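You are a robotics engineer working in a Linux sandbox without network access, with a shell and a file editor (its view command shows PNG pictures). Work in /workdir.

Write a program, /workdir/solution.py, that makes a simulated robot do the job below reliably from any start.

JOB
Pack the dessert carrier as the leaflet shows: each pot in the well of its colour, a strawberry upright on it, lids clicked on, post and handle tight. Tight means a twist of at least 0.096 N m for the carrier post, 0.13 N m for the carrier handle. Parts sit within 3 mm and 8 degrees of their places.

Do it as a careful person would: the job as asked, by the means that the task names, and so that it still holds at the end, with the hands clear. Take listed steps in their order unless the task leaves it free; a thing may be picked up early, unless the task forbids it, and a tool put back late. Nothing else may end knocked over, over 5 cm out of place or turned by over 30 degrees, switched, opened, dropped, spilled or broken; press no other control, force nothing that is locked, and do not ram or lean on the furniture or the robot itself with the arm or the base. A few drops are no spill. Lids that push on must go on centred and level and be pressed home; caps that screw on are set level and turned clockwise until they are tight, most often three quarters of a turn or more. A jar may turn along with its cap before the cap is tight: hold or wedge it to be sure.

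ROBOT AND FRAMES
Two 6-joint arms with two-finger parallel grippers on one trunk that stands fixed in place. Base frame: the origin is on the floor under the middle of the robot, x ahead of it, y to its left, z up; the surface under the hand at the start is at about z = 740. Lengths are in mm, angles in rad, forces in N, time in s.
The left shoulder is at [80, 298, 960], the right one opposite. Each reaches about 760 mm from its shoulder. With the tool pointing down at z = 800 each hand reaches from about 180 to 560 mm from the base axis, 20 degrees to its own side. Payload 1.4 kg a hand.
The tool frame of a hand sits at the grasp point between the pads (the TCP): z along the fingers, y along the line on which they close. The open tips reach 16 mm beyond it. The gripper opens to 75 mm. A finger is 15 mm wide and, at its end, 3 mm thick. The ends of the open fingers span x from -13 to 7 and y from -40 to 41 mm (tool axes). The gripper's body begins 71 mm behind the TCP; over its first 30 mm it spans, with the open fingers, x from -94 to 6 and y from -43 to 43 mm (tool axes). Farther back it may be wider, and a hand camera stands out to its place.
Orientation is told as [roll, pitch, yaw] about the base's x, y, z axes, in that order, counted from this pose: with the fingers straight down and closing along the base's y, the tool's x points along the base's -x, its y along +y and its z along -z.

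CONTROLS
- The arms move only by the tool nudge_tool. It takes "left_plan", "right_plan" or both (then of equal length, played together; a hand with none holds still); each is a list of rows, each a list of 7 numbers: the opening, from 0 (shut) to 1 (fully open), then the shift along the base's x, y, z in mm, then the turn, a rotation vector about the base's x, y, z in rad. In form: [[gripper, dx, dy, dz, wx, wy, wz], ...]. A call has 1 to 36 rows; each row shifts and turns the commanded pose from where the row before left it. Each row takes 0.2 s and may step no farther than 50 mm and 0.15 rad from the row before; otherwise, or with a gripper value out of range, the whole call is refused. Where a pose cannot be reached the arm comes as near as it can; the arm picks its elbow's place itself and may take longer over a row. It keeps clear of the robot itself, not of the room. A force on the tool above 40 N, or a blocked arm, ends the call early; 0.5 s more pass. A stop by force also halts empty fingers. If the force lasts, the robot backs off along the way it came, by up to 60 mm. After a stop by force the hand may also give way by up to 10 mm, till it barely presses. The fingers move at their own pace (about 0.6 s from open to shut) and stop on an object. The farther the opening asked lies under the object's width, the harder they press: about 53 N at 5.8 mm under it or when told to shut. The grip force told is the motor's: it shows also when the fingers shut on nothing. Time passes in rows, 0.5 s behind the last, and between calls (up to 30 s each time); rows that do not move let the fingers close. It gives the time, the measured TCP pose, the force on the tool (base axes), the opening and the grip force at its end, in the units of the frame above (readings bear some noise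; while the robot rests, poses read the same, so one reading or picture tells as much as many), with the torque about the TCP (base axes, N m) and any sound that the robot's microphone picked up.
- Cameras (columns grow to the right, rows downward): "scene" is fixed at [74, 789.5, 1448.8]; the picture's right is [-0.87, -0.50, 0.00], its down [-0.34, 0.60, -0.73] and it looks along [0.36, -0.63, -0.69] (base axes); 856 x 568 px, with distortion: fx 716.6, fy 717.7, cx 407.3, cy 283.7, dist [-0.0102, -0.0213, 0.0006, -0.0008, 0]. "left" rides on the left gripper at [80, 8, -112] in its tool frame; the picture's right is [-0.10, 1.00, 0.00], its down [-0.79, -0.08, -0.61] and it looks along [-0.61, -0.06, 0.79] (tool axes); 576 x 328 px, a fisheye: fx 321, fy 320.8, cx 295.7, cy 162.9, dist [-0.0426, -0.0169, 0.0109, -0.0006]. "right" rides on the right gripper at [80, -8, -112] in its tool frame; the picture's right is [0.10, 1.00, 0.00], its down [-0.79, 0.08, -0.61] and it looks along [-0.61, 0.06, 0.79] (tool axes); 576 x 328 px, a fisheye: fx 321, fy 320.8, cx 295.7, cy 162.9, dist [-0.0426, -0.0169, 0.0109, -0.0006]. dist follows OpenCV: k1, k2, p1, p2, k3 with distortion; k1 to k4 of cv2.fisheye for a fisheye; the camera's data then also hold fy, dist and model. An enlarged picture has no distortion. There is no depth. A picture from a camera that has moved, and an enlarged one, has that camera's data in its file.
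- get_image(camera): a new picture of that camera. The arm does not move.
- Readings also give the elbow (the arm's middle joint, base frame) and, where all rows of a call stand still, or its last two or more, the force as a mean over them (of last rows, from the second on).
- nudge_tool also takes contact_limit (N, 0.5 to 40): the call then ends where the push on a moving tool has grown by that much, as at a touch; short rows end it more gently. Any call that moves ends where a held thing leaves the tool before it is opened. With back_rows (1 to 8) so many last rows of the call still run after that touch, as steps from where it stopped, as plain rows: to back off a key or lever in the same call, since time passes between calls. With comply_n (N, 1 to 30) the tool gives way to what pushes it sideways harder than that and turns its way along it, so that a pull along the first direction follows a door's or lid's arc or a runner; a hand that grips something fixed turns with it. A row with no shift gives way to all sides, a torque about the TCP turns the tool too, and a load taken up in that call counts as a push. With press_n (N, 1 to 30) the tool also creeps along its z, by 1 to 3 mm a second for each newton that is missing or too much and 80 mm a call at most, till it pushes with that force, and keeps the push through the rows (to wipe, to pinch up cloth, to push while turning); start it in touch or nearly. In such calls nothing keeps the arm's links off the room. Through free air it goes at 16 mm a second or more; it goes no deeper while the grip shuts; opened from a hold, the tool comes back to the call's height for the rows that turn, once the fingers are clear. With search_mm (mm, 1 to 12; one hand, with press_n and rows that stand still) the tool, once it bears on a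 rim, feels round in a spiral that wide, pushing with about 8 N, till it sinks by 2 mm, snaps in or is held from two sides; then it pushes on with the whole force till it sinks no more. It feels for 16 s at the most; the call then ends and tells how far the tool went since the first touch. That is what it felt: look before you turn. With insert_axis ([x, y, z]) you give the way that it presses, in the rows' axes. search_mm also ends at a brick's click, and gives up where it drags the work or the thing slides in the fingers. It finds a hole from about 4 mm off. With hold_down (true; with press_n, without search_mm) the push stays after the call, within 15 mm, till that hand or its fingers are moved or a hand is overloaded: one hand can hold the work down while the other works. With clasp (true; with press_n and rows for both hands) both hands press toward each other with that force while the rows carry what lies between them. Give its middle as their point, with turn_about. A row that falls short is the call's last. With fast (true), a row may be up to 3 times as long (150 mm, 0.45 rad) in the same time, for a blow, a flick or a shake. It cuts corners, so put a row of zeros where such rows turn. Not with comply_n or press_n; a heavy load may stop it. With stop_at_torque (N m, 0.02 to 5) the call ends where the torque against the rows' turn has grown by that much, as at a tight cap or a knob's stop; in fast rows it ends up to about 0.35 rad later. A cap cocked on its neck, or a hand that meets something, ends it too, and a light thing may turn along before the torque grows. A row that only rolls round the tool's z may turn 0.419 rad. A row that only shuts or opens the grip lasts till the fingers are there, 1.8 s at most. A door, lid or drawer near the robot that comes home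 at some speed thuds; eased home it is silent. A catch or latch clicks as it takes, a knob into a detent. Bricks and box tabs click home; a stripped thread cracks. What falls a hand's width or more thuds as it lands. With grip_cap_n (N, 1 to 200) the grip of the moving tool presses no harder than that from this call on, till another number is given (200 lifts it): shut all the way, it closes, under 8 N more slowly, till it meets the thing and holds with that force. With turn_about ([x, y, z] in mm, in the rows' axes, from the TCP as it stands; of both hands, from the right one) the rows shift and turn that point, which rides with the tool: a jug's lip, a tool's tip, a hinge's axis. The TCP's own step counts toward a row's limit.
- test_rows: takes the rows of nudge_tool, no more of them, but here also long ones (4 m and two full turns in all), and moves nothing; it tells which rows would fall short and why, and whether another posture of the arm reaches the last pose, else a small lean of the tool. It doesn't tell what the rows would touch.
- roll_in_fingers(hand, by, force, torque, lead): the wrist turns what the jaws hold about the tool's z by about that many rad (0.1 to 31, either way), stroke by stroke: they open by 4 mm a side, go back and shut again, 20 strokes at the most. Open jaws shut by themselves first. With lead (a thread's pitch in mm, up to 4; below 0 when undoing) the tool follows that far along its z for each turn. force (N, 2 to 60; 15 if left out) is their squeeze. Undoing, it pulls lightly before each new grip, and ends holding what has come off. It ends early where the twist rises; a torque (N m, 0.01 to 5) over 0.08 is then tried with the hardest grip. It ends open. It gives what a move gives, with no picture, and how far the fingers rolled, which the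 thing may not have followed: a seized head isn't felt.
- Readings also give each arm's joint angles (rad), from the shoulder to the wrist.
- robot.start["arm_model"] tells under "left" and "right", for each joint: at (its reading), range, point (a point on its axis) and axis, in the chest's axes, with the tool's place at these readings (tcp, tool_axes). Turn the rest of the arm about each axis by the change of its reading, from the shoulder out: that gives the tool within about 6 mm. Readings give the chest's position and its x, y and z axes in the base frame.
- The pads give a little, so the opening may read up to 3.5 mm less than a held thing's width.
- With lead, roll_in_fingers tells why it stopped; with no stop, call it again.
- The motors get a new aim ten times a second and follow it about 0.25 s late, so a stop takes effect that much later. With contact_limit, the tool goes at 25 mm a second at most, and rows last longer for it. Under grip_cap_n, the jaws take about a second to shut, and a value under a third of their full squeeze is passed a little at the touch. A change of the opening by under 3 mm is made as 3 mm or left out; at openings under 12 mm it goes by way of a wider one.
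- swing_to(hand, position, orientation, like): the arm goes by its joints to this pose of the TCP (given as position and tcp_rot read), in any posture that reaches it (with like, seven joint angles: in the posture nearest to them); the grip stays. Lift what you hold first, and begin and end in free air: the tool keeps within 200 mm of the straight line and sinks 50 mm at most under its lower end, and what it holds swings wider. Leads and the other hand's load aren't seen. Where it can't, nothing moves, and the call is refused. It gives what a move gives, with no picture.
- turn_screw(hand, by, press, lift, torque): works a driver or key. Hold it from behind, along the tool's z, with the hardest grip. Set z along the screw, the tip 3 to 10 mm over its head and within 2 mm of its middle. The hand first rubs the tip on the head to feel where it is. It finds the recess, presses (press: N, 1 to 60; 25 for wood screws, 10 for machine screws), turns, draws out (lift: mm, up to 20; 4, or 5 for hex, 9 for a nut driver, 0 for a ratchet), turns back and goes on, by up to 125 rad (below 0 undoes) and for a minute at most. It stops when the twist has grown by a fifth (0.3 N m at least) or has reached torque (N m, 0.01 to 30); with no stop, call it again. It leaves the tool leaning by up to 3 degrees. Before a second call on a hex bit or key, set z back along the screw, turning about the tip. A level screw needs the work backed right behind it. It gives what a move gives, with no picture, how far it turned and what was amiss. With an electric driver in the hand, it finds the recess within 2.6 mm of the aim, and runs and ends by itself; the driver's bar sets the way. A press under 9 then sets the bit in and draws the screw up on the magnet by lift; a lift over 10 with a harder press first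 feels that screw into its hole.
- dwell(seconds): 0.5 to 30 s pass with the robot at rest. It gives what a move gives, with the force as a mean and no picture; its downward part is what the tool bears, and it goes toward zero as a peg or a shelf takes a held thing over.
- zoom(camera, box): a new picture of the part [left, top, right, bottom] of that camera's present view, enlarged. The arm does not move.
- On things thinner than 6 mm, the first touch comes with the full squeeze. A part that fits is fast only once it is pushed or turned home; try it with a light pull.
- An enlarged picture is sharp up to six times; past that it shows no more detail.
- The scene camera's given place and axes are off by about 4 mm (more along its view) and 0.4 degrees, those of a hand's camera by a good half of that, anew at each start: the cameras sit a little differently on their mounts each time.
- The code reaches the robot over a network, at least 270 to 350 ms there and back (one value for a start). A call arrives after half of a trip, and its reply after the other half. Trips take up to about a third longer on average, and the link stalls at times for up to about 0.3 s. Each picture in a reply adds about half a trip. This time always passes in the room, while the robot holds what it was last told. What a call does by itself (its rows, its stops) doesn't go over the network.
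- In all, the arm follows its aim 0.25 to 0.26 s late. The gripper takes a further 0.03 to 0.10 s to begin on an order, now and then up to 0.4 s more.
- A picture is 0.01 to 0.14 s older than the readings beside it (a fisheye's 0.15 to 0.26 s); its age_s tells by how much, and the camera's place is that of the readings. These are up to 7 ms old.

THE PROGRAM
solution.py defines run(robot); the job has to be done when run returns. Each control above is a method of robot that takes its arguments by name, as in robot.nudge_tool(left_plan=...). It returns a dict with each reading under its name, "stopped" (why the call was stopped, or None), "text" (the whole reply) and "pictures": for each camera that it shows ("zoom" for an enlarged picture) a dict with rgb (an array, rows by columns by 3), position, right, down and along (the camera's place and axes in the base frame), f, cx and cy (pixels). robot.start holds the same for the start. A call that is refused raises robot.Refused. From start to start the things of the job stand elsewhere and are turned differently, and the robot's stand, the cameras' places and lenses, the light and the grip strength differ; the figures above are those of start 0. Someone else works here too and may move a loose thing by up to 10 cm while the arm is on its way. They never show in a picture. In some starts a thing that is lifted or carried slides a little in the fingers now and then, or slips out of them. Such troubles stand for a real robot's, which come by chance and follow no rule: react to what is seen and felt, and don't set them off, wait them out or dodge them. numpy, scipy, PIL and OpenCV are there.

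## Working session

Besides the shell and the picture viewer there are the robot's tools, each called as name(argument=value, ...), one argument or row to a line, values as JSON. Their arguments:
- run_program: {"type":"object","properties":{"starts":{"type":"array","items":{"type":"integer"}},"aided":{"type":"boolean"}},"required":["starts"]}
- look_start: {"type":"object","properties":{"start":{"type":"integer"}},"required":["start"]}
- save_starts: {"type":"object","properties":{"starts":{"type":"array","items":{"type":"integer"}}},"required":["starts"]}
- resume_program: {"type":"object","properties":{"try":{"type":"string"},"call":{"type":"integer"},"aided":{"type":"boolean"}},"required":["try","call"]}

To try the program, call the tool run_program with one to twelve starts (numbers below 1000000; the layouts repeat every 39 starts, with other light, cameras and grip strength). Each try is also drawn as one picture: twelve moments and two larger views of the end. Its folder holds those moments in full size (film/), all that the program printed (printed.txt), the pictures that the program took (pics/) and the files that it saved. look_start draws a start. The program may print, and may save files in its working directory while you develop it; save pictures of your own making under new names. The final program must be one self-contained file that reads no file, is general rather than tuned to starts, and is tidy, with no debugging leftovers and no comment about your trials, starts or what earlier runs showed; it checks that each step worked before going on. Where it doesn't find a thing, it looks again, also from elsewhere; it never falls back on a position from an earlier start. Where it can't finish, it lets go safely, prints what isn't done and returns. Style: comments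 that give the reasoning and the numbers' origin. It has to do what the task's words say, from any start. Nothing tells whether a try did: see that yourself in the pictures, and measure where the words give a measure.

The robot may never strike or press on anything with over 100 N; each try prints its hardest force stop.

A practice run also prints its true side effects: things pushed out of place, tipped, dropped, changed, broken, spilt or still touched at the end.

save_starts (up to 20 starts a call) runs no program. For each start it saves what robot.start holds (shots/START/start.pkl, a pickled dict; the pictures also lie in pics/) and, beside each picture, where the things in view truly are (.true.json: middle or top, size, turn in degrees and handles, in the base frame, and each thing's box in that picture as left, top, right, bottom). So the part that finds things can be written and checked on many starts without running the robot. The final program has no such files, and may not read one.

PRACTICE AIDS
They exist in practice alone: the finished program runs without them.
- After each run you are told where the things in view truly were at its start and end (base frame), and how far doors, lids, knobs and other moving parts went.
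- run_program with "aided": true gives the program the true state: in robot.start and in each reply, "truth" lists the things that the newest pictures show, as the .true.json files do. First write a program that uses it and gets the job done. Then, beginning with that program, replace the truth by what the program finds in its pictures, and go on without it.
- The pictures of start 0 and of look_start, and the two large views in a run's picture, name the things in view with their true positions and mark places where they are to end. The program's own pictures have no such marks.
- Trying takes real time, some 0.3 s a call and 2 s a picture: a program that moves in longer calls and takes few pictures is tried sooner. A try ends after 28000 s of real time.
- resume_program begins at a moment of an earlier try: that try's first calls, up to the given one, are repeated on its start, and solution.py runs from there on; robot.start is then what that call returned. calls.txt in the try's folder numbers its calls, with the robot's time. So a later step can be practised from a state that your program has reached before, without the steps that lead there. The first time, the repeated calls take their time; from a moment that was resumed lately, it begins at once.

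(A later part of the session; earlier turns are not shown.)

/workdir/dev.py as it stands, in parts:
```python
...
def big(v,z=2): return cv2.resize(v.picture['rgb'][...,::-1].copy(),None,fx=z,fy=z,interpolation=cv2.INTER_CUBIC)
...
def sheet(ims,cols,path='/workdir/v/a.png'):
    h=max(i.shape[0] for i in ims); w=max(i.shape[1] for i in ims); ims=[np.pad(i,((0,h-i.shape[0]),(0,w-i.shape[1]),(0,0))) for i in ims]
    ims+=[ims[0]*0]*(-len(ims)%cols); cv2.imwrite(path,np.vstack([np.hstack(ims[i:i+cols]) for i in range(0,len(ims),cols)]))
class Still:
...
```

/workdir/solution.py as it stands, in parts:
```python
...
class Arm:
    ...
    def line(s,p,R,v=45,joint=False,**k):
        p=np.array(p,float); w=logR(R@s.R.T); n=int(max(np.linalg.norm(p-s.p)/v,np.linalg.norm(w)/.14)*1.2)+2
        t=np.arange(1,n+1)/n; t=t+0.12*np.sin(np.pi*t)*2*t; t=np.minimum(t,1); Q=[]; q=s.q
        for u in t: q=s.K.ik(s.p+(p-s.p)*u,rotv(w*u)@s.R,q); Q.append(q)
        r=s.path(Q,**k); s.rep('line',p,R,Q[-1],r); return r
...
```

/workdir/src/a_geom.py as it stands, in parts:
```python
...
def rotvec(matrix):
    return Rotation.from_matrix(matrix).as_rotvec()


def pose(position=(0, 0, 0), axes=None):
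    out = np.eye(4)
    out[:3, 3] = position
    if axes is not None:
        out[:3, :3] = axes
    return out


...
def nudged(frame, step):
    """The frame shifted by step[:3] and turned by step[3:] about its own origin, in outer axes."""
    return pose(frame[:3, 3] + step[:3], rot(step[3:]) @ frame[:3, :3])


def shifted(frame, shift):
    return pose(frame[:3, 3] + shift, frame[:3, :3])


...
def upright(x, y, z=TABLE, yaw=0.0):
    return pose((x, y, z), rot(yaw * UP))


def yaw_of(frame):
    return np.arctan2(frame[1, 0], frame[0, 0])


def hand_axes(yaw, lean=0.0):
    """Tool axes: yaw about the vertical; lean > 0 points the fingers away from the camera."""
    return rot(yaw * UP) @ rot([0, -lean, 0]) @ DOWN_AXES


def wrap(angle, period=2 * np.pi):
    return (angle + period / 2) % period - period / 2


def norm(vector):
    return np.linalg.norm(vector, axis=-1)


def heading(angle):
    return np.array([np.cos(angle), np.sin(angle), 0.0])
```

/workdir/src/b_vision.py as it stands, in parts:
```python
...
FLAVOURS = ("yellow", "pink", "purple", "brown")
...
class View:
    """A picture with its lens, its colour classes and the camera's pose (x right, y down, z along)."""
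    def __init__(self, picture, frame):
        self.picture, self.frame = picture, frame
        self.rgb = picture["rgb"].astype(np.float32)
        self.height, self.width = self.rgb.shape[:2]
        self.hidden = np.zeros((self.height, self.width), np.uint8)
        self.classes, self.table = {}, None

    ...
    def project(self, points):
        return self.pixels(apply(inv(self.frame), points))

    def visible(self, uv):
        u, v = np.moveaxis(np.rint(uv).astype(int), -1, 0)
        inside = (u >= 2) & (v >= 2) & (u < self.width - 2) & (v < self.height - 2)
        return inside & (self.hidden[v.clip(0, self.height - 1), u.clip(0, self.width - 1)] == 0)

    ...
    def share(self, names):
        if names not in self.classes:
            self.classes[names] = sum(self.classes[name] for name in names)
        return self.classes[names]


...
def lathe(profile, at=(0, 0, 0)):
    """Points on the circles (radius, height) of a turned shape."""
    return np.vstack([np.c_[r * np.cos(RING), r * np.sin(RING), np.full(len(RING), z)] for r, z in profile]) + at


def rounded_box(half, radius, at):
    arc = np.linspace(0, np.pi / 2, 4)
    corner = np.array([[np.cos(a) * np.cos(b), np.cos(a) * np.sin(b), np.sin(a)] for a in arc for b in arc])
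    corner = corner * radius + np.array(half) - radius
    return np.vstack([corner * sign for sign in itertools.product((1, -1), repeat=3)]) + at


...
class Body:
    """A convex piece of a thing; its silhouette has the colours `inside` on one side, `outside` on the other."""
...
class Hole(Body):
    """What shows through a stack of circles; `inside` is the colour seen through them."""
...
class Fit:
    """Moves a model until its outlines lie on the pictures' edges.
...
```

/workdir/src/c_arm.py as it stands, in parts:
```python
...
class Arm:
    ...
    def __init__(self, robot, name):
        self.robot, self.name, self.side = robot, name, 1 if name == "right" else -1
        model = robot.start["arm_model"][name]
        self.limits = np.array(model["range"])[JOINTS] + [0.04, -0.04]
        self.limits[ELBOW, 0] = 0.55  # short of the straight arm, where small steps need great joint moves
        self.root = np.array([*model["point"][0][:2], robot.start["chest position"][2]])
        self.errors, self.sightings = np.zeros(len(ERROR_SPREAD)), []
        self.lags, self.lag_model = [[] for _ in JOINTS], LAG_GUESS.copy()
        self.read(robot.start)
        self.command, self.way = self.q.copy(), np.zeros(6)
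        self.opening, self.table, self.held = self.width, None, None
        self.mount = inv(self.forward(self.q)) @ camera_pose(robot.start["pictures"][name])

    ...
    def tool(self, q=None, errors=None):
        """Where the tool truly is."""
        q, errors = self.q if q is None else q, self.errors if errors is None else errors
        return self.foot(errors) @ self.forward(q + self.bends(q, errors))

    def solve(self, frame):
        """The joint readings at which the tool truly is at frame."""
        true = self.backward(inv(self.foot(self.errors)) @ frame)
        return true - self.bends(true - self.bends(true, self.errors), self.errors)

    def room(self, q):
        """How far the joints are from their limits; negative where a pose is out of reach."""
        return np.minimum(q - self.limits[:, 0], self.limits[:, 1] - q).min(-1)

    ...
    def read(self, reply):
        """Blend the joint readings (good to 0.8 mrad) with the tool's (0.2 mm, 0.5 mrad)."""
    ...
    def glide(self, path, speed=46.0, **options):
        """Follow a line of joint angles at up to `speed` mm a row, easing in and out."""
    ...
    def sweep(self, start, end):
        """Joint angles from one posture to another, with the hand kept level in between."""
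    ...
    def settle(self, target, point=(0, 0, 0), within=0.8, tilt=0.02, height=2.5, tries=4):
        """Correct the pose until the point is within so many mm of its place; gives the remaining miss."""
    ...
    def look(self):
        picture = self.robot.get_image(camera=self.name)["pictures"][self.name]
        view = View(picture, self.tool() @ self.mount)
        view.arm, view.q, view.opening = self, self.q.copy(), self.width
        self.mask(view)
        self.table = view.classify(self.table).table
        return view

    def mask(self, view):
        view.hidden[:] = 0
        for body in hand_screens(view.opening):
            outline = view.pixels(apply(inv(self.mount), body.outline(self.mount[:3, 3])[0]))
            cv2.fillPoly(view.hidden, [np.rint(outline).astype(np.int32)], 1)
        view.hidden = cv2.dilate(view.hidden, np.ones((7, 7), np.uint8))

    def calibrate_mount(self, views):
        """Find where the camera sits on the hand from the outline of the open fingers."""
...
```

View /workdir/v/a.png

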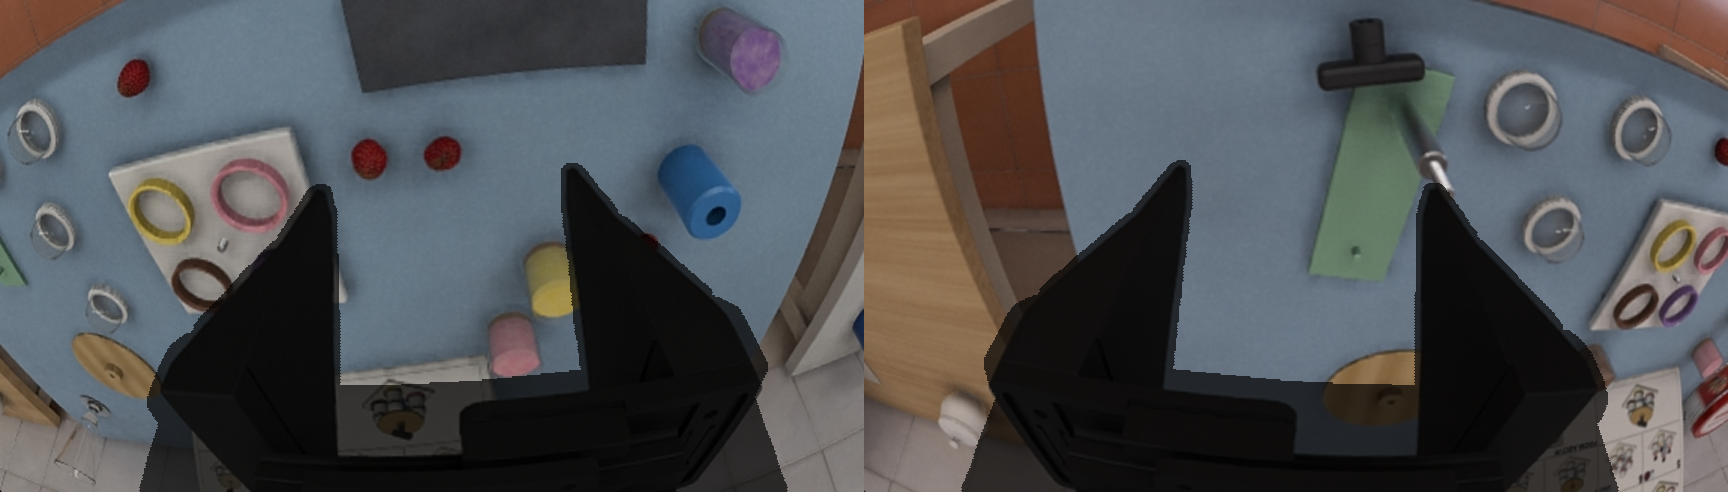

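```bash
cd /workdir && cat > src/d_things.py <<'EOF'
# -------------------------------------------------------------------- things

# Sizes in mm, measured in close pictures. Each thing's frame is in the middle of its underside.
PLATE_HALF, PLATE_TOP, RING_TOP = 95.0, 16.0, 28.4
WELLS = np.array([(47.4, 47.4, PLATE_TOP), (-47.4, 47.4, PLATE_TOP), (-47.4, -47.4, PLATE_TOP), (47.4, -47.4, PLATE_TOP)])
RING_COLOURS = FLAVOURS + ("floor",)
PLATE = Body(rounded_box((PLATE_HALF, PLATE_HALF, 8), 2.4, (0, 0, 8)), ("white",), ("table",), 80)
RINGS = [Body(lathe([(33, 0), (33, 11.8), (32.4, 12.4)], well), RING_COLOURS, ("white",), 48) for well in WELLS]
HOLES = [Hole(lathe([(27.9, 0), (27.9, 9.8), (30.5, 12.4)], well), ("white",), RING_COLOURS, 36) for well in WELLS]

GRID_STEP = 4.0
GRID = np.stack(np.meshgrid(np.arange(120, 820, GRID_STEP), np.arange(-760, 760, GRID_STEP), indexing="ij"), -1)


def ground(view, names, height):
    """The share of some colours over the grid, taken to lie at a height above the table, and where it is in view."""
    if height not in view.grids:
        uv = view.project(np.dstack([GRID, np.full(GRID.shape[:2], TABLE + height)])).astype(np.float32)
        view.grids[height] = uv, view.visible(uv).astype(np.float32)
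    uv, seen = view.grids[height]
    return cv2.remap(view.share(names).astype(np.float32), uv, None, cv2.INTER_LINEAR) * seen, seen


def average(image, kernel):
    return cv2.filter2D(image, -1, (kernel / kernel.sum()).astype(np.float32), borderType=cv2.BORDER_CONSTANT)


def around(reach):
    steps = np.arange(-int(reach / GRID_STEP), int(reach / GRID_STEP) + 1) * GRID_STEP
    return np.stack(np.meshgrid(steps, steps, indexing="ij"), -1)


def spot_base(view):
    """The best match of four coloured rings on a white square: its score and pose."""
    white, rings, table = (ground(view, names, 20)[0] for names in (("white",), RING_COLOURS, ("table",)))
    best = (0.0, None)
    for yaw in np.radians(np.arange(0, 90, 6)):
        local = abs(around(150) @ rot(yaw * UP)[:2, :2])
        off_ring, square = abs(norm(local - WELLS[0, :2]) - 30), local.max(-1)
        score = (2 * average(rings, off_ring < 5) + average(white - rings - table, (square < 92) & (off_ring > 7))
                 + 0.5 * average(table - white, (square > 98) & (square < 108)))
        cell = np.unravel_index(score.argmax(), score.shape)
        if score[cell] > best[0]:
            best = (score[cell], upright(*GRID[cell], yaw=yaw))
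    return best


EOF
sed -i 's/self.classes, self.table = {}, None/self.classes, self.grids, self.table = {}, {}, None/' src/b_vision.py
cat > src/e_world.py <<'EOF'
# --------------------------------------------------------------- calibration

def calibrate(arms, base_poses):
    """Fit both arms' error models, and the base's places, to all the sightings of the base."""
    size = len(ERROR_SPREAD)
    data = [[np.array(column) for column in zip(*arm.sightings)] for arm in arms]

    def residuals(x):
        bases = np.array([upright(*place[:2], yaw=place[2]) for place in x[len(arms) * size:].reshape(-1, 3)])
        out = [x[:len(arms) * size]]
        for k, arm in enumerate(arms):
            if arm.sightings:
                q, in_camera, whiten, period = data[k]
                seen = arm.tool(q, x[k * size:(k + 1) * size] * ERROR_SPREAD) @ arm.mount @ in_camera
                turn = rotvec(seen[:, :3, :3] @ bases[period, :3, :3].transpose(0, 2, 1))
                out.append(np.einsum("nij,nj->ni", whiten, np.c_[(seen - bases[period])[:, :3, 3], turn]).ravel())
        return np.concatenate(out)

    first = np.r_[np.ravel([arm.errors / ERROR_SPREAD for arm in arms]),
                  np.ravel([(*frame[:2, 3], yaw_of(frame)) for frame in base_poses])]
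    x = least_squares(residuals, first, loss="soft_l1", f_scale=2.0, x_scale="jac", max_nfev=15).x
    for k, arm in enumerate(arms):
        arm.errors = x[k * size:(k + 1) * size] * ERROR_SPREAD
    return [upright(*place[:2], yaw=place[2]) for place in x[len(arms) * size:].reshape(-1, 3)]


def note_sighting(view, frame, cover, period):
    """Keep a sighting of the base; joint play adds about 0.8 mm and 3 mrad to the fit's own doubt."""
    whiten = np.linalg.inv(np.linalg.cholesky(cover + np.diag([0.8, 0.8, 0.6, 0.003, 0.003, 0.003]) ** 2))
    view.arm.sightings.append((view.q, inv(view.frame) @ frame, whiten, period))


EOF
cat > log_tail.py <<'EOF'


import pickle as _pk, time as _tm, traceback as _tb
np.set_printoptions(linewidth=200,suppress=True,precision=2)
class _Log:
    def __init__(s,r): s._r=r; s.start=r.start; s.Refused=r.Refused; s.L=[('start',{},r.start)]; s.f=open('dev.txt','w')
    def __getattr__(s,n):
        f=getattr(s._r,n)
        def g(**k):
            r=f(**k); s.L.append((n,k,r)); return r
        return g
    def say(s,*a): print(len(s.L)-1,*a,file=s.f,flush=True)
_run=run
def run(robot):
    global say,KEEP
    L=_Log(robot); say=L.say; KEEP=[]; t=_tm.time()
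    try: _run(L)
    except Exception: say(_tb.format_exc()); print(_tb.format_exc()[-700:])
    finally:
        _pk.dump(L.L,open('log.pkl','wb')); _pk.dump(KEEP,open('keep.pkl','wb')); print('real',round(_tm.time()-t),'cpu',round(_tm.process_time()),'calls',len(L.L))
EOF
cat > ex5.py <<'EOF'
def keep(tag,v): KEEP.append((tag,v.arm.name,v.picture,v.q,v.opening,v.arm.mount.copy(),v.arm.errors.copy(),v.arm.table))
def go(a,T,tag=''):
    q=a.solve(T); a.glide(a.sweep(a.q,q)); say('go',tag,a.name,gap(a.tool(),T)*[1,1,1,57,57,57],(a.q-q)*1e3)
def run(robot):
    arms=[Arm(robot,h) for h in('left','right')]
    def at(a,az,r,z,lean,rel=0): az=-a.side*az; return pose(a.root*[1,1,0]+r*heading(az)+z*UP,hand_axes(az+rel,lean))
    for a in arms: go(a,at(a,.5,220,1020,0))
    views=[]
    for a in arms:
        V=[]
        for az,r,z,lean in((.65,220,1020,0.),(.55,360,1020,.45),(0,360,1020,.45),(-.05,220,1020,0),(-.75,260,1020,0),(-.6,400,1020,.4)):
            go(a,at(a,az,r,z,lean)); V.append(a.look())
        a.calibrate_mount(V[1:4]); views+=V; say(a.mount[:3,3])
        for v in V: keep('survey',v); v.frame=a.tool(v.q)@a.mount
        go(a,at(a,.5,220,1020,0))
    sc=[spot_base(v) for v in views]; say([round(float(s[0]),1) for s in sc]); base=max(sc,key=lambda s:s[0])[1]; B=[PLATE]+RINGS+HOLES
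    def sight(v,wide):
        T0=base
        if wide:
            s,T=spot_base(v)
            if s<1 or norm(T[:2,3]-base[:2,3])>70: return
            T0=upright(*T[:2,3],yaw=yaw_of(base)+wrap(yaw_of(T)-yaw_of(base),np.pi/2))
        f=Fit(lambda x:[(v,inv(v.frame)@nudged(T0,x),B,[])],np.zeros(6),[20]*3+[.15]*3,(12,8,5,3,2)); say('base',round(f.support,2),f.count,gap(nudged(T0,f.x),base)*[1,1,1,57,57,57])
        if f.support>.5 and f.count>100: note_sighting(v,nudged(T0,f.x),f.cover,0)
    for v in views: sight(v,True)
    base=calibrate(arms,[base])[0]
    for a in arms:
        to=base[:3,3]-a.root; az=np.arctan2(to[1],to[0])
        for rel,z,lean in((-1.1,960,.3),(0,930,.25),(1.1,960,.3),(0,990,.0)):
            for more in np.arange(0,.8,.1):
                R=hand_axes(az+rel*(1-more),lean+more); ray=R@[-.35,0,1]; cam=base[:3,3]+ray*(z+90-TABLE)/ray[2]; T=pose(cam-R@[80,0,-112],R)
                if a.room(a.solve(T))>0 and T[2,3]>900: break
            else: continue
            go(a,T,'cal'); v=a.look(); keep('cal',v); sight(v,True); base=calibrate(arms,[base])[0]
        go(a,at(a,.5,220,1020,0)); say(a.errors*np.r_[[1e3]*10,1,1,1,1e3,1e3,1e3])
    T={}
    for n,k,r in robot.L:
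        for t in r.get('truth',[]): T[(t['name'],tuple(t['centre']))]=t
    KEEP.append(('truth',list(T.values()),base,[a.errors for a in arms])); done=set()
    tb=[t for t in T.values() if t['name']=='carrier base'][-1]; off=base[:2,3]-tb['centre'][:2]; say('base',base[:2,3],tb)
    for a in arms:
        for t in T.values():
            p=np.r_[t['centre'][:2]+off,TABLE+t['size'][2]]; kind=t['name'] if 'choc' in t['name'] else t['name'].split()[-1]
            if kind in done or kind=='base' or (p[1]>0)!=(a.name=='left'): continue
            done.add(kind); to=p-a.root; az=np.arctan2(to[1],to[0]); go(a,pose(a.tool()[:3,3]*[1,1,0]+990*UP,a.tool()[:3,:3]))
            for rel in(-.7,.7):
                for lean in(.26,.4,.55,.7):
                    G=pose(p+UP*45,hand_axes(az+rel*(.7-lean)/.44,lean)); G[2,3]=max(G[2,3],860 if p[1]>-150 else 905)
                    if a.room(a.solve(G))>0: break
                else: continue
                go(a,G,kind); say('settle',a.settle(G)*[1,1,1,57,57,57]); keep(t['name']+str(list(p[:2])),a.look())
                a.glide(a.line(a.tool(),shifted(G,a.tool()[:3,2]*-70)))
        go(a,at(a,.5,220,1020,0)); say(a.lag_model*1e3)
EOF
cat > mk.sh <<'EOF'
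#!/bin/sh
cat src/*.py "$@" log_tail.py > solution.py && python3 -m py_compile solution.py && wc -l solution.py
EOF
chmod +x mk.sh; ./mk.sh ex5.py
```

```text
809 solution.py
```

run_program(
  starts=[0,3,5,8,12,17,20,26],
  aided=true,
)

```text
start 0: the program ran to its end; ended at 217 s after 102 calls; force stops 0; side effects: none; picture: runs/009_start0/film.png
truly, at the start (base frame, mm): carrier base middle [488.0, 64.0, 754.0], turned -92.0 degrees; strawberry fluff pot middle [663.0, 312.0, 770.0], turned -180.0 degrees; small strawberry middle [439.0, 270.0, 755.0], turned -127.0 degrees; lemon fluff pot middle [571.0, 352.0, 770.0], turned -135.0 degrees; small strawberry middle [432.0, 215.0, 755.0], turned -5.0 degrees; chocolate fluff pot middle [645.0, 6.0, 770.0], turned 83.0 degrees; small strawberry middle [565.0, 448.0, 755.0], turned -69.0 degrees; blueberry fluff pot middle [357.0, 500.0, 770.0], turned -40.0 degrees; small strawberry middle [318.0, 46.0, 755.0], turned -50.0 degrees; cool pack middle [485.0, 478.0, 774.0], turned 92.0 degrees; keeper disc middle [699.0, -265.0, 749.0], turned -178.0 degrees; dome lid middle [324.0, -103.0, 759.0], turned -53.0 degrees; dome lid middle [561.0, -159.0, 759.0], turned -169.0 degrees; dome lid middle [437.0, -160.0, 759.0], turned 138.0 degrees; dome lid middle [329.0, -231.0, 759.0], turned -142.0 degrees; carrier post middle [338.0, -329.0, 808.0], turned -96.0 degrees
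truly, at the end (base frame, mm): carrier base middle [488.0, 64.0, 754.0], turned -92.0 degrees; strawberry fluff pot middle [663.0, 312.0, 770.0], turned -180.0 degrees; small strawberry middle [439.0, 270.0, 755.0], turned -127.0 degrees; lemon fluff pot middle [571.0, 352.0, 770.0], turned -135.0 degrees; small strawberry middle [432.0, 215.0, 755.0], turned -5.0 degrees; chocolate fluff pot middle [645.0, 6.0, 770.0], turned 83.0 degrees; small strawberry middle [565.0, 448.0, 755.0], turned -69.0 degrees; blueberry fluff pot middle [357.0, 500.0, 770.0], turned -40.0 degrees; small strawberry middle [318.0, 46.0, 755.0], turned -50.0 degrees; cool pack middle [479.0, 556.0, 774.0], turned 90.0 degrees; keeper disc middle [699.0, -265.0, 749.0], turned -178.0 degrees; dome lid middle [324.0, -103.0, 759.0], turned -53.0 degrees; dome lid middle [561.0, -159.0, 759.0], turned -169.0 degrees; dome lid middle [437.0, -160.0, 759.0], turned 138.0 degrees; dome lid middle [329.0, -231.0, 759.0], turned -142.0 degrees; carrier post middle [338.0, -329.0, 808.0], turned -96.0 degrees
real 140 cpu 18 calls 103

start 3: the program ran to its end; ended at 258 s after 118 calls; force stops 0; side effects: none; picture: runs/009_start3/film.png
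truly, at the start (base frame, mm): carrier base middle [500.0, 105.0, 754.0], turned -64.0 degrees; strawberry fluff pot middle [319.0, 210.0, 770.0], turned -65.0 degrees; small strawberry middle [463.0, 410.0, 755.0], turned 5.0 degrees; lemon fluff pot middle [586.0, 415.0, 770.0], turned -20.0 degrees; small strawberry middle [298.0, 142.0, 755.0], turned -14.0 degrees; chocolate fluff pot middle [484.0, 312.0, 770.0], turned -15.0 degrees; small strawberry middle [299.0, 565.0, 755.0], turned -97.0 degrees; blueberry fluff pot middle [601.0, 311.0, 770.0], turned -80.0 degrees; small strawberry middle [329.0, 476.0, 761.0], turned 24.0 degrees; cool pack middle [462.0, 529.0, 774.0], turned -80.0 degrees; keeper disc middle [566.0, -146.0, 749.0], turned -91.0 degrees; dome lid middle [292.0, 31.0, 759.0], turned 142.0 degrees; dome lid middle [237.0, -63.0, 759.0], turned 92.0 degrees; dome lid middle [526.0, -312.0, 759.0], turned 47.0 degrees; dome lid middle [381.0, -112.0, 759.0], turned -122.0 degrees; carrier post middle [294.0, -270.0, 808.0], turned -90.0 degrees
truly, at the end (base frame, mm): carrier base middle [500.0, 105.0, 754.0], turned -64.0 degrees; strawberry fluff pot middle [319.0, 210.0, 770.0], turned -65.0 degrees; small strawberry middle [463.0, 410.0, 755.0], turned 5.0 degrees; lemon fluff pot middle [586.0, 415.0, 770.0], turned -20.0 degrees; small strawberry middle [298.0, 142.0, 755.0], turned -14.0 degrees; chocolate fluff pot middle [484.0, 312.0, 770.0], turned -15.0 degrees; small strawberry middle [299.0, 565.0, 755.0], turned -97.0 degrees; blueberry fluff pot middle [601.0, 311.0, 770.0], turned -80.0 degrees; small strawberry middle [329.0, 476.0, 761.0], turned 24.0 degrees; cool pack middle [462.0, 529.0, 774.0], turned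 -80.0 degrees; keeper disc middle [566.0, -146.0, 749.0], turned -91.0 degrees; dome lid middle [292.0, 31.0, 759.0], turned 142.0 degrees; dome lid middle [237.0, -63.0, 759.0], turned 92.0 degrees; dome lid middle [526.0, -312.0, 759.0], turned 47.0 degrees; dome lid middle [381.0, -112.0, 759.0], turned -122.0 degrees; carrier post middle [294.0, -270.0, 808.0], turned -90.0 degrees
real 159 cpu 19 calls 119

start 5: the program ran to its end; ended at 290 s after 132 calls; force stops 0; side effects: none; picture: runs/009_start5/film.png
truly, at the start (base frame, mm): carrier base middle [443.0, 56.0, 754.0], turned -149.0 degrees; strawberry fluff pot middle [251.0, 124.0, 770.0], turned -115.0 degrees; small strawberry middle [483.0, 381.0, 755.0], turned 88.0 degrees; lemon fluff pot middle [365.0, 304.0, 770.0], turned -156.0 degrees; small strawberry middle [182.0, 99.0, 755.0], turned -2.0 degrees; chocolate fluff pot middle [638.0, 262.0, 770.0], turned 120.0 degrees; small strawberry middle [378.0, 395.0, 755.0], turned 27.0 degrees; blueberry fluff pot middle [297.0, 549.0, 770.0], turned -140.0 degrees; small strawberry middle [299.0, 314.0, 750.0], turned -93.0 degrees; cool pack middle [482.0, 453.0, 774.0], turned -54.0 degrees; keeper disc middle [471.0, -181.0, 749.0], turned -96.0 degrees; dome lid middle [347.0, -418.0, 759.0], turned -135.0 degrees; dome lid middle [213.0, -234.0, 759.0], turned -94.0 degrees; dome lid middle [242.0, 34.0, 759.0], turned 176.0 degrees; dome lid middle [253.0, -139.0, 759.0], turned -108.0 degrees; carrier post middle [244.0, -324.0, 808.0], turned -90.0 degrees
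truly, at the end (base frame, mm): carrier base middle [443.0, 56.0, 754.0], turned -149.0 degrees; strawberry fluff pot middle [251.0, 124.0, 770.0], turned -115.0 degrees; small strawberry middle [483.0, 381.0, 755.0], turned 88.0 degrees; lemon fluff pot middle [365.0, 304.0, 770.0], turned -156.0 degrees; small strawberry middle [182.0, 99.0, 755.0], turned -2.0 degrees; chocolate fluff pot middle [638.0, 262.0, 770.0], turned 120.0 degrees; small strawberry middle [378.0, 395.0, 755.0], turned 27.0 degrees; blueberry fluff pot middle [297.0, 549.0, 770.0], turned -140.0 degrees; small strawberry middle [299.0, 314.0, 750.0], turned -93.0 degrees; cool pack middle [482.0, 453.0, 774.0], turned -54.0 degrees; keeper disc middle [471.0, -181.0, 749.0], turned -96.0 degrees; dome lid middle [347.0, -418.0, 759.0], turned -135.0 degrees; dome lid middle [213.0, -234.0, 759.0], turned -94.0 degrees; dome lid middle [242.0, 34.0, 759.0], turned 176.0 degrees; dome lid middle [253.0, -139.0, 759.0], turned -108.0 degrees; carrier post middle [244.0, -324.0, 808.0], turned -90.0 degrees
real 207 cpu 21 calls 133

start 8: the program ran to its end; ended at 296 s after 127 calls; force stops 0; side effects: none; picture: runs/009_start8/film.png
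truly, at the start (base frame, mm): carrier base middle [375.0, -35.0, 754.0], turned -55.0 degrees; strawberry fluff pot middle [319.0, 392.0, 770.0], turned 106.0 degrees; small strawberry middle [405.0, 167.0, 755.0], turned 113.0 degrees; lemon fluff pot middle [532.0, 290.0, 770.0], turned -57.0 degrees; small strawberry middle [331.0, 208.0, 761.0], turned -43.0 degrees; chocolate fluff pot middle [530.0, 202.0, 770.0], turned 109.0 degrees; small strawberry middle [406.0, 347.0, 755.0], turned 98.0 degrees; blueberry fluff pot middle [566.0, 83.0, 770.0], turned -14.0 degrees; small strawberry middle [240.0, 144.0, 755.0], turned 15.0 degrees; cool pack middle [466.0, 431.0, 774.0], turned -56.0 degrees; keeper disc middle [560.0, -286.0, 749.0], turned -91.0 degrees; dome lid middle [241.0, -230.0, 759.0], turned 107.0 degrees; dome lid middle [282.0, -340.0, 759.0], turned -97.0 degrees; dome lid middle [380.0, -216.0, 759.0], turned -90.0 degrees; dome lid middle [405.0, -320.0, 759.0], turned 50.0 degrees; carrier post middle [358.0, -481.0, 808.0], turned -71.0 degrees
truly, at the end (base frame, mm): carrier base middle [375.0, -35.0, 754.0], turned -55.0 degrees; strawberry fluff pot middle [319.0, 392.0, 770.0], turned 106.0 degrees; lemon fluff pot middle [532.0, 290.0, 770.0], turned -57.0 degrees; chocolate fluff pot middle [530.0, 202.0, 770.0], turned 109.0 degrees; small strawberry middle [406.0, 347.0, 755.0], turned 98.0 degrees; blueberry fluff pot middle [566.0, 83.0, 770.0], turned -14.0 degrees; small strawberry middle [240.0, 144.0, 755.0], turned 15.0 degrees; cool pack middle [466.0, 431.0, 774.0], turned -56.0 degrees; keeper disc middle [560.0, -286.0, 749.0], turned -91.0 degrees; dome lid middle [241.0, -230.0, 759.0], turned 107.0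 degrees; dome lid middle [282.0, -340.0, 759.0], turned -97.0 degrees; dome lid middle [380.0, -216.0, 759.0], turned -90.0 degrees; dome lid middle [405.0, -320.0, 759.0], turned 50.0 degrees; carrier post middle [358.0, -481.0, 808.0], turned -71.0 degrees; carrier handle middle [436.0, -461.0, 759.0], turned -4.0 degrees; drying board middle [424.0, -457.0, 750.0], turned -71.0 degrees
real 208 cpu 19 calls 128

start 12: the program ran to its end; ended at 265 s after 128 calls; force stops 0; side effects: none; picture: runs/009_start12/film.png
truly, at the start (base frame, mm): carrier base middle [524.0, 50.0, 754.0], turned -90.0 degrees; strawberry fluff pot middle [557.0, 399.0, 770.0], turned 21.0 degrees; small strawberry middle [548.0, 313.0, 755.0], turned -127.0 degrees; lemon fluff pot middle [484.0, 534.0, 770.0], turned 90.0 degrees; small strawberry middle [382.0, 325.0, 761.0], turned -175.0 degrees; chocolate fluff pot middle [693.0, 203.0, 770.0], turned -179.0 degrees; small strawberry middle [728.0, 282.0, 755.0], turned -24.0 degrees; blueberry fluff pot middle [597.0, 212.0, 770.0], turned -150.0 degrees; small strawberry middle [346.0, 145.0, 755.0], turned 52.0 degrees; cool pack middle [628.0, 492.0, 774.0], turned -52.0 degrees; keeper disc middle [592.0, -167.0, 749.0], turned 107.0 degrees; dome lid middle [476.0, -451.0, 759.0], turned 85.0 degrees; dome lid middle [433.0, -104.0, 759.0], turned 86.0 degrees; dome lid middle [371.0, -13.0, 759.0], turned 6.0 degrees; dome lid middle [418.0, -204.0, 759.0], turned -8.0 degrees; carrier post middle [394.0, -320.0, 808.0], turned -90.0 degrees
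truly, at the end (base frame, mm): carrier base middle [524.0, 50.0, 754.0], turned -90.0 degrees; strawberry fluff pot middle [557.0, 399.0, 770.0], turned 21.0 degrees; small strawberry middle [548.0, 313.0, 755.0], turned -127.0 degrees; lemon fluff pot middle [484.0, 534.0, 770.0], turned 90.0 degrees; small strawberry middle [382.0, 325.0, 761.0], turned -175.0 degrees; chocolate fluff pot middle [693.0, 203.0, 770.0], turned -179.0 degrees; small strawberry middle [728.0, 282.0, 755.0], turned -24.0 degrees; blueberry fluff pot middle [597.0, 212.0, 770.0], turned -150.0 degrees; small strawberry middle [346.0, 145.0, 755.0], turned 52.0 degrees; cool pack middle [620.0, 575.0, 774.0], turned -52.0 degrees; keeper disc middle [592.0, -167.0, 749.0], turned 107.0 degrees; dome lid middle [476.0, -451.0, 759.0], turned 85.0 degrees; dome lid middle [433.0, -104.0, 759.0], turned 86.0 degrees; dome lid middle [371.0, -13.0, 759.0], turned 6.0 degrees; dome lid middle [418.0, -204.0, 759.0], turned -8.0 degrees; carrier post middle [394.0, -320.0, 808.0], turned -90.0 degrees
real 163 cpu 18 calls 129

start 17: the program ran to its end; ended at 238 s after 111 calls; force stops 0; side effects: none; picture: runs/009_start17/film.png
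truly, at the start (base frame, mm): carrier base middle [513.0, -55.0, 754.0], turned -102.0 degrees; strawberry fluff pot middle [500.0, 211.0, 770.0], turned -38.0 degrees; small strawberry middle [627.0, 365.0, 755.0], turned -103.0 degrees; lemon fluff pot middle [686.0, 62.0, 770.0], turned -87.0 degrees; small strawberry middle [361.0, 52.0, 755.0], turned -43.0 degrees; chocolate fluff pot middle [680.0, -46.0, 770.0], turned 151.0 degrees; small strawberry middle [539.0, 127.0, 755.0], turned 22.0 degrees; blueberry fluff pot middle [647.0, 141.0, 770.0], turned -85.0 degrees; small strawberry middle [360.0, -28.0, 755.0], turned 107.0 degrees; cool pack middle [537.0, 343.0, 774.0], turned 159.0 degrees; keeper disc middle [669.0, -293.0, 749.0], turned -86.0 degrees; dome lid middle [374.0, -226.0, 759.0], turned -151.0 degrees; dome lid middle [335.0, -105.0, 759.0], turned -164.0 degrees; dome lid middle [483.0, -223.0, 759.0], turned -77.0 degrees; dome lid middle [402.0, -341.0, 759.0], turned -15.0 degrees; carrier post middle [386.0, -444.0, 808.0], turned -108.0 degrees
truly, at the end (base frame, mm): carrier base middle [513.0, -55.0, 754.0], turned -102.0 degrees; strawberry fluff pot middle [500.0, 211.0, 770.0], turned -38.0 degrees; small strawberry middle [627.0, 365.0, 755.0], turned -103.0 degrees; lemon fluff pot middle [686.0, 62.0, 770.0], turned -87.0 degrees; small strawberry middle [361.0, 52.0, 755.0], turned -43.0 degrees; chocolate fluff pot middle [680.0, -46.0, 770.0], turned 151.0 degrees; small strawberry middle [539.0, 127.0, 755.0], turned 22.0 degrees; blueberry fluff pot middle [647.0, 141.0, 770.0], turned -85.0 degrees; small strawberry middle [360.0, -28.0, 755.0], turned 107.0 degrees; cool pack middle [537.0, 343.0, 774.0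], turned 159.0 degrees; keeper disc middle [669.0, -293.0, 749.0], turned -86.0 degrees; dome lid middle [374.0, -226.0, 759.0], turned -151.0 degrees; dome lid middle [335.0, -105.0, 759.0], turned -164.0 degrees; dome lid middle [483.0, -223.0, 759.0], turned -77.0 degrees; dome lid middle [402.0, -341.0, 759.0], turned -15.0 degrees; carrier post middle [386.0, -444.0, 808.0], turned -108.0 degrees
real 183 cpu 19 calls 112

start 20: the program ran to its end; ended at 0 s after 1 calls; force stops 0; side effects: none; picture: runs/009_start20/film.png
truly, at the start (base frame, mm): carrier base middle [513.0, 102.0, 754.0], turned 170.0 degrees; strawberry fluff pot middle [503.0, 381.0, 770.0], turned -51.0 degrees; small strawberry middle [330.0, 180.0, 755.0], turned 125.0 degrees; lemon fluff pot middle [503.0, 271.0, 770.0], turned 26.0 degrees; small strawberry middle [286.0, 448.0, 755.0], turned -101.0 degrees; chocolate fluff pot middle [608.0, 271.0, 770.0], turned -171.0 degrees; small strawberry middle [408.0, 473.0, 755.0], turned 72.0 degrees; blueberry fluff pot middle [607.0, 499.0, 770.0], turned -9.0 degrees; small strawberry middle [338.0, 518.0, 755.0], turned -7.0 degrees; cool pack middle [511.0, 485.0, 774.0], turned -92.0 degrees; keeper disc middle [634.0, -256.0, 749.0], turned -3.0 degrees; dome lid middle [318.0, -71.0, 759.0], turned -171.0 degrees; dome lid middle [332.0, -238.0, 759.0], turned -95.0 degrees; dome lid middle [423.0, -118.0, 759.0], turned 171.0 degrees; dome lid middle [433.0, -217.0, 759.0], turned -85.0 degrees; carrier post middle [314.0, -368.0, 808.0], turned -80.0 degrees
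truly, at the end (base frame, mm): carrier base middle [513.0, 102.0, 754.0], turned 170.0 degrees; strawberry fluff pot middle [503.0, 381.0, 770.0], turned -51.0 degrees; small strawberry middle [330.0, 180.0, 755.0], turned 125.0 degrees; lemon fluff pot middle [503.0, 271.0, 770.0], turned 26.0 degrees; small strawberry middle [286.0, 448.0, 755.0], turned -101.0 degrees; chocolate fluff pot middle [608.0, 271.0, 770.0], turned -171.0 degrees; small strawberry middle [408.0, 473.0, 755.0], turned 72.0 degrees; blueberry fluff pot middle [607.0, 499.0, 770.0], turned -9.0 degrees; small strawberry middle [338.0, 518.0, 755.0], turned -7.0 degrees; cool pack middle [511.0, 485.0, 774.0], turned -92.0 degrees; keeper disc middle [634.0, -256.0, 749.0], turned -3.0 degrees; dome lid middle [318.0, -71.0, 759.0], turned -171.0 degrees; dome lid middle [332.0, -238.0, 759.0], turned -95.0 degrees; dome lid middle [423.0, -118.0, 759.0], turned 171.0 degrees; dome lid middle [433.0, -217.0, 759.0], turned -85.0 degrees; carrier post middle [314.0, -368.0, 808.0], turned -80.0 degrees
^^^^^^^^^^^^^^^^^^^^^^^^^^^^^^^^^^^^^^^^^^
  File "solution.py", line 542, in follow
    done = self.send(np.array(commands), **options)
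  File "solution.py", line 492, in send
    self.read(self.robot.nudge_tool(**{self.name + "_plan": rows[first:first + 36]}, **options))
              ~~~~~~~~~~~~~~~~~~~~~^^^^^^^^^^^^^^^^^^^^^^^^^^^^^^^^^^^^^^^^^^^^^^^^^^^^^^^^^^^^
  File "solution.py", line 799, in g
    r=f(**k); s.L.append((n,k,r)); return r
           ~~~~~~~~~~~~^^
Refused: 1.0026666666666666 is not a number from 0 to 1

real 0 cpu 1 calls 1

start 26: the program ran to its end; ended at 307 s after 141 calls; force stops 0; side effects: none; picture: runs/009_start26/film.png
truly, at the start (base frame, mm): carrier base middle [469.0, 92.0, 754.0], turned -90.0 degrees; strawberry fluff pot middle [505.0, 248.0, 770.0], turned 123.0 degrees; small strawberry middle [534.0, 463.0, 755.0], turned -117.0 degrees; lemon fluff pot middle [320.0, 182.0, 770.0], turned -142.0 degrees; small strawberry middle [593.0, 258.0, 755.0], turned 73.0 degrees; chocolate fluff pot middle [434.0, 336.0, 770.0], turned 3.0 degrees; small strawberry middle [634.0, 155.0, 755.0], turned -77.0 degrees; blueberry fluff pot middle [607.0, 402.0, 770.0], turned -89.0 degrees; small strawberry middle [283.0, 342.0, 755.0], turned 29.0 degrees; cool pack middle [606.0, 511.0, 774.0], turned 113.0 degrees; keeper disc middle [567.0, -106.0, 749.0], turned 88.0 degrees; dome lid middle [315.0, -2.0, 759.0], turned -30.0 degrees; dome lid middle [334.0, -118.0, 759.0], turned 42.0 degrees; dome lid middle [433.0, -86.0, 759.0], turned -94.0 degrees; dome lid middle [359.0, -347.0, 759.0], turned -88.0 degrees; carrier post middle [318.0, -260.0, 808.0], turned -90.0 degrees
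truly, at the end (base frame, mm): carrier base middle [469.0, 92.0, 754.0], turned -90.0 degrees; strawberry fluff pot middle [505.0, 248.0, 770.0], turned 123.0 degrees; small strawberry middle [534.0, 463.0, 755.0], turned -117.0 degrees; lemon fluff pot middle [320.0, 182.0, 770.0], turned -142.0 degrees; small strawberry middle [593.0, 258.0, 755.0], turned 73.0 degrees; chocolate fluff pot middle [434.0, 336.0, 770.0], turned 3.0 degrees; small strawberry middle [634.0, 155.0, 755.0], turned -77.0 degrees; blueberry fluff pot middle [607.0, 402.0, 770.0], turned -89.0 degrees; cool pack middle [606.0, 511.0, 774.0], turned 113.0 degrees; keeper disc middle [567.0, -106.0, 749.0], turned 88.0 degrees; dome lid middle [315.0, -2.0, 759.0], turned -30.0 degrees; dome lid middle [334.0, -118.0, 759.0], turned 42.0 degrees; dome lid middle [433.0, -86.0, 759.0], turned -94.0 degrees; dome lid middle [359.0, -347.0, 759.0], turned -88.0 degrees; carrier post middle [318.0, -260.0, 808.0], turned -90.0 degrees; carrier handle middle [552.0, -301.0, 751.0], turned -40.0 degrees
real 212 cpu 20 calls 142
```

```bash
cd /workdir && sed -i 's/self.opening, self.table, self.held = self.width, None, None/self.opening, self.table, self.held = min(self.width, OPEN), None, None/' src/c_arm.py && cut -c1-150 runs/009_start3/dev.txt | sed -n '8,200p' | awk 'NR%1==0' | grep -v "^ \[" | sed 's/  */ /g' | tail -n 62 | head -62; for s in 0 5 8 12 17 26; do grep -h "base \[" runs/009_start$s/dev.txt | cut -c1-110; done
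```

```text
28 base 0.72 280 [ 3.84 -1.84 -13.58 -0.41 1.72 0.25]
28 base 0.77 300 [ 2.78 7.16 -8.98 0.59 1.87 0.24]
29 go cal left [ 0.7 0.84 2.81 0.28 -0.2 0.16] [ -0.05 2.04 -14.86 9.4 5.51 2.45]
30 base 0.88 329 [-2.39 0.72 -3.34 0.57 -0.06 -0.12]
31 go cal left [0.6 0.55 0.27 0.13 0.3 0.08] [ -1.88 6.81 -11.42 10.39 -0.18 -0.52]
32 base 0.95 340 [0.19 0.27 2.7 0.25 0.3 0. ]
33 go cal left [-1.59 0.75 3.06 -0.4 -0.16 -0.14] [ -0.6 -16.22 15.06 -6.16 -3.94 -2.78]
34 base 0.86 327 [-0.88 -1.51 -0.18 -0.69 0.21 -0.06]
35 go cal left [ 0.49 -0.73 0.48 -0.2 -0.04 0.09] [-0.16 2.15 -5.77 1.51 -2.75 1.63]
36 base 0.94 331 [-1.77 2.59 0.22 0.14 0.8 0.25]
37 go left [-4.87 -3. -0.07 -0.04 0.68 0.51] [ 3.08 -11.9 13.92 9.09 4.73 12.11]
37 [-17.77 9.63 -37.39 8.7 -22.15 51.8 1. 5.86 0.65 12.02 0.19 3.01 3.38 -2.16 -14.04 1.56]
38 go cal right [-0.35 0.66 2.51 0.1 0.21 0.25] [ -0.53 3.85 -17.37 9.78 -4.57 -5.08]
39 base 0.67 261 [ 2.64 -0.59 -2.25 0.45 -0.02 -0.1 ]
40 go cal right [-2.42 -3.11 -3.92 -0.43 0.7 -0.26] [-2.14 -4.48 21.1 -2.26 -1.81 3.09]
41 base 0.85 324 [-1.64 -1.38 1. -0.05 0.14 -0.1 ]
42 go cal right [ 1.04 -2.06 -1.09 -0.15 -0.33 -0.52] [ -3.52 -8.62 18.37 -18.44 4.24 6.05]
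43 base 0.71 276 [ 1.68 6.59 -2.94 0.59 -0.17 0.33]
44 go cal right [ 2.03 -0.79 1.35 -0.05 -0.28 0.03] [ -2.85 4.98 -13.94 5.93 2.78 -4.34]
45 base 0.84 319 [-2.98 -1.63 0.27 -0.33 0.11 0.08]
46 go right [-1.99 0.96 0.01 -0.61 0.17 -1.14] [ 3.21 -10.24 9.52 -1.34 10.88 23.2 ]
46 [ 10.82 7.14 -29.61 -9.62 6.41 -27.18 0.66 2.1 4.27 -6.81 -0.12 -2.82 1.2 -0.63 -13.47 0.97]
46 base [503.33 107.48] {'name': 'carrier base', 'centre': [500.0, 105.0, 754.0], 'size': [190.0, 190.0, 28.0], 'yaw': -64.0, 'tilt': 0, 'foot_top_z':
47 go left [-0.24 -0.14 0.15 -0.1 -0.05 -0.1 ] [-0.89 -0.98 0.35 0.68 -1.91 -2.68]
48 go pot left [ 1. 0.04 -0.37 -0.02 -0.25 0.03] [-0.65 0.5 1.41 -6.12 0.96 -0.38]
49 settle [ 0.45 -0.51 0.09 0.01 -0.11 -0.07]
52 go pot left [ 1.24 -0.26 1.37 -0.27 -0.01 -0.14] [-3.35 0.21 -6.39 3.58 -5.51 -4.91]
54 settle [ 0.08 -0.6 -1.34 0.14 -0.34 0.03]
57 go left [-0.79 2.8 -1.25 0.07 0.16 -0.24] [ -8.65 -4.42 9.03 -3.67 -2.14 -12.93]
58 go strawberry left [ 0.21 -0.41 1.21 -0.09 -0.03 -0.11] [ 0.37 -1.11 -3.3 4.49 -1.99 -1.18]
58 settle [-0.21 0.41 -1.21 0.09 0.03 0.11]
61 go strawberry left [ 0.24 0.27 0.6 0.02 -0.13 -0.15] [-0.58 -1.73 0.4 -1.47 -0.88 -3.21]
61 settle [-0.24 -0.27 -0.6 -0.02 0.13 0.15]
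64 go left [-0.84 -0.15 0.4 0.04 -0.17 -0.03] [-0.13 -7.14 9.23 -5.23 -0.15 -0.64]
65 go chocolate fluff pot left [ 1.06 0.78 1.39 0.02 -0.2 0.14] [-1.64 -0.79 -4.36 1.38 0.47 0.81]
69 settle [ 1.1 -0.64 -2.26 0.58 -0.25 -0.17]
72 go chocolate fluff pot left [ 0.6 0.32 -0.51 0.26 -0.11 -0.21] [ 1.06 0.85 0.89 -4.46 3.8 -3.48]
72 settle [-0.6 -0.32 0.51 -0.26 0.11 0.21]
75 go left [ 0.68 1.1 3.43 -0.02 -0.18 0.1 ] [ -2.78 2.43 -17.29 11.62 -0.54 -1.04]
76 go pack left [-0.65 2.58 1.79 0.33 -0.36 0.31] [-4.75 -7.29 5.86 -7.03 2.02 0.14]
78 settle [-0.38 -0.1 -2.68 0.38 0.72 -0.06]
81 go pack left [ 1.84 0.22 1.2 -0.19 -0.24 -0.19] [ -0.31 4.23 -12.21 5.44 -5.6 -2.61]
82 settle [ 0.61 -0.03 -2.04 0.2 -0.29 0.11]
85 go left [-1.76 -1.01 -0.56 -0.09 0.09 -0.05] [ -0.09 -11.89 22.9 -8.97 -0.78 -0.8 ]
86 go lid left [-1.37 -0.69 -0.47 0.08 0.19 0.01] [ 3.37 1.97 -0.92 1.64 -0.92 3.81]
87 settle [-0.33 -0.21 0.77 -0.46 0.3 -0.13]
90 go lid left [ 0.58 -0.74 0.61 -0.15 -0.05 -0.01] [-0.36 0.21 -2.89 0.08 -1.09 -0.23]
92 settle [ 0.14 -0.32 -0.98 0. -0.22 0.09]
95 go left [ 0.02 -0.21 0. -0.29 -0.24 -0.22] [-2.75 -1.49 1.2 -1.1 -6.49 -6.53]
95 [[-0.21 0. 5.31 0. ]
96 go right [-0.94 -0.72 -1.05 -0.07 -0.29 0.11] [-4.62 -6.58 9.54 -8.16 -1.28 -6.56]
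97 go disc right [-1.34 2.39 0.12 -0.15 0.25 0.42] [ 5.32 3.43 -7.72 8.89 0.33 -2.28]
98 settle [ 0. 0.07 -1.04 0.9 0.19 -0.08]
101 go disc right [-1.95 0.93 0.41 -0.04 0.19 0.09] [ 2.63 -4.98 7.02 1.15 0.06 1.18]
103 settle [ 0.2 -0.5 -0.93 0.38 0.28 -0.08]
106 go right [-33.1 -9.06 -63.58 -3.59 13.1 0.11] [ 0.62 6.98 236.35 -3.21 1.31 -2.79]
107 go post right [ 2.76 1.66 1.81 0.03 -0.4 0.2 ] [ 5.44 3.1 -9.75 -0.18 0.83 1.78]
111 settle [-0.61 -0.67 -1.43 0.61 -0.05 -0.38]
114 go post right [ 0.45 1.47 -1.09 -0.08 -0.18 0.09] [ 7.04 0.97 3.91 -8.62 2.8 5.11]
115 settle [-0.41 -0. 1.08 0.69 0.23 -0.13]
118 go right [-1. 1.27 -2.68 0.06 0.25 0.39] [ 4.3 -3.06 14.51 -7.04 1.14 -2.43]
118 [[-1.85 0. 4.95 0. ]
46 base [503.42  54.18] {'name': 'carrier base', 'centre': [488.0, 64.0, 754.0], 'size': [190.0, 190.0, 28.0],
46 base [441.57  53.23] {'name': 'carrier base', 'centre': [443.0, 56.0, 754.0], 'size': [190.0, 190.0, 28.0],
46 base [376.92 -29.42] {'name': 'carrier base', 'centre': [375.0, -35.0, 754.0], 'size': [190.0, 190.0, 28.0]
46 base [522.62  54.53] {'name': 'carrier base', 'centre': [524.0, 50.0, 754.0], 'size': [190.0, 190.0, 28.0],
46 base [525.6  -56.45] {'name': 'carrier base', 'centre': [513.0, -55.0, 754.0], 'size': [190.0, 190.0, 28.0]
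46 base [477.93 100.67] {'name': 'carrier base', 'centre': [469.0, 92.0, 754.0], 'size': [190.0, 190.0, 28.0],
```

```bash
cd /workdir && cat >> dev.py <<'EOF'
def load(run,final=True):
    K=pickle.load(open(f'/workdir/runs/{run}/keep.pkl','rb')); st=pickle.load(open(f'/workdir/runs/{run}/log.pkl','rb'))[0][2]
    tr=[k for k in K if k[0]=='truth']; arms={h:Arm(Still(st),h) for h in('left','right')}; V=[]
    for k in K:
        if k[0]=='truth': continue
        tag,h,p,q,w,M,e,tab=k[:8]; a=arms[h]; a.mount=M; a.errors=tr[0][3][h=='right'] if tr else e
        v=View(p,a.tool(q)@M); v.arm,v.q,v.opening,v.tag,v.tab,v.more=a,q,w,tag,tab,k[8:]; a.mask(v); V.append(v)
    return V,(tr[0] if tr else None)
def crop(v,P,r=70,z=3,im=None):
    u=v.project(np.array(P)).astype(int); im=big(v,z) if im is None else im; im=np.pad(im,((r*z*2,)*2,(r*z*2,)*2,(0,0))); u=u.clip(0,[575,327])
    return im[(u[1]+r)*z:(u[1]+3*r)*z,(u[0]+r)*z:(u[0]+3*r)*z]
def tagxy(v): return eval(v.tag[v.tag.index('['):])
EOF
cat > t1.py <<'EOF'
exec(open('dev.py').read())
ims=[]
for s in(3,8,17):
    V,tr=load(f'009_start{s}'); C=[v for v in V if '[' in v.tag]; print([v.tag[:12] for v in C[::2]])
    C.sort(key=lambda v:v.tag.split('[')[0].split()[-1]+str('choc' in v.tag))
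    ims+=[crop(v,[*tagxy(v),TABLE+(100 if 'post' in v.tag else 25)],65,2) for v in C[::2]][:7]
    ims+=[crop(v,[*tagxy(v),TABLE+(100 if 'post' in v.tag else 25)],65,2) for v in C[1::2]][:7]
sheet(ims,7)
EOF
python3 t1.py
```

```text
['strawberry f', 'small strawb', 'chocolate fl', 'cool pack[np', 'dome lid[np.', 'keeper disc[', 'carrier post']
['strawberry f', 'small strawb', 'chocolate fl', 'cool pack[np', 'keeper disc[', 'dome lid[np.', 'carrier post']
['strawberry f', 'small strawb', 'cool pack[np', 'keeper disc[', 'dome lid[np.', 'carrier post']
```

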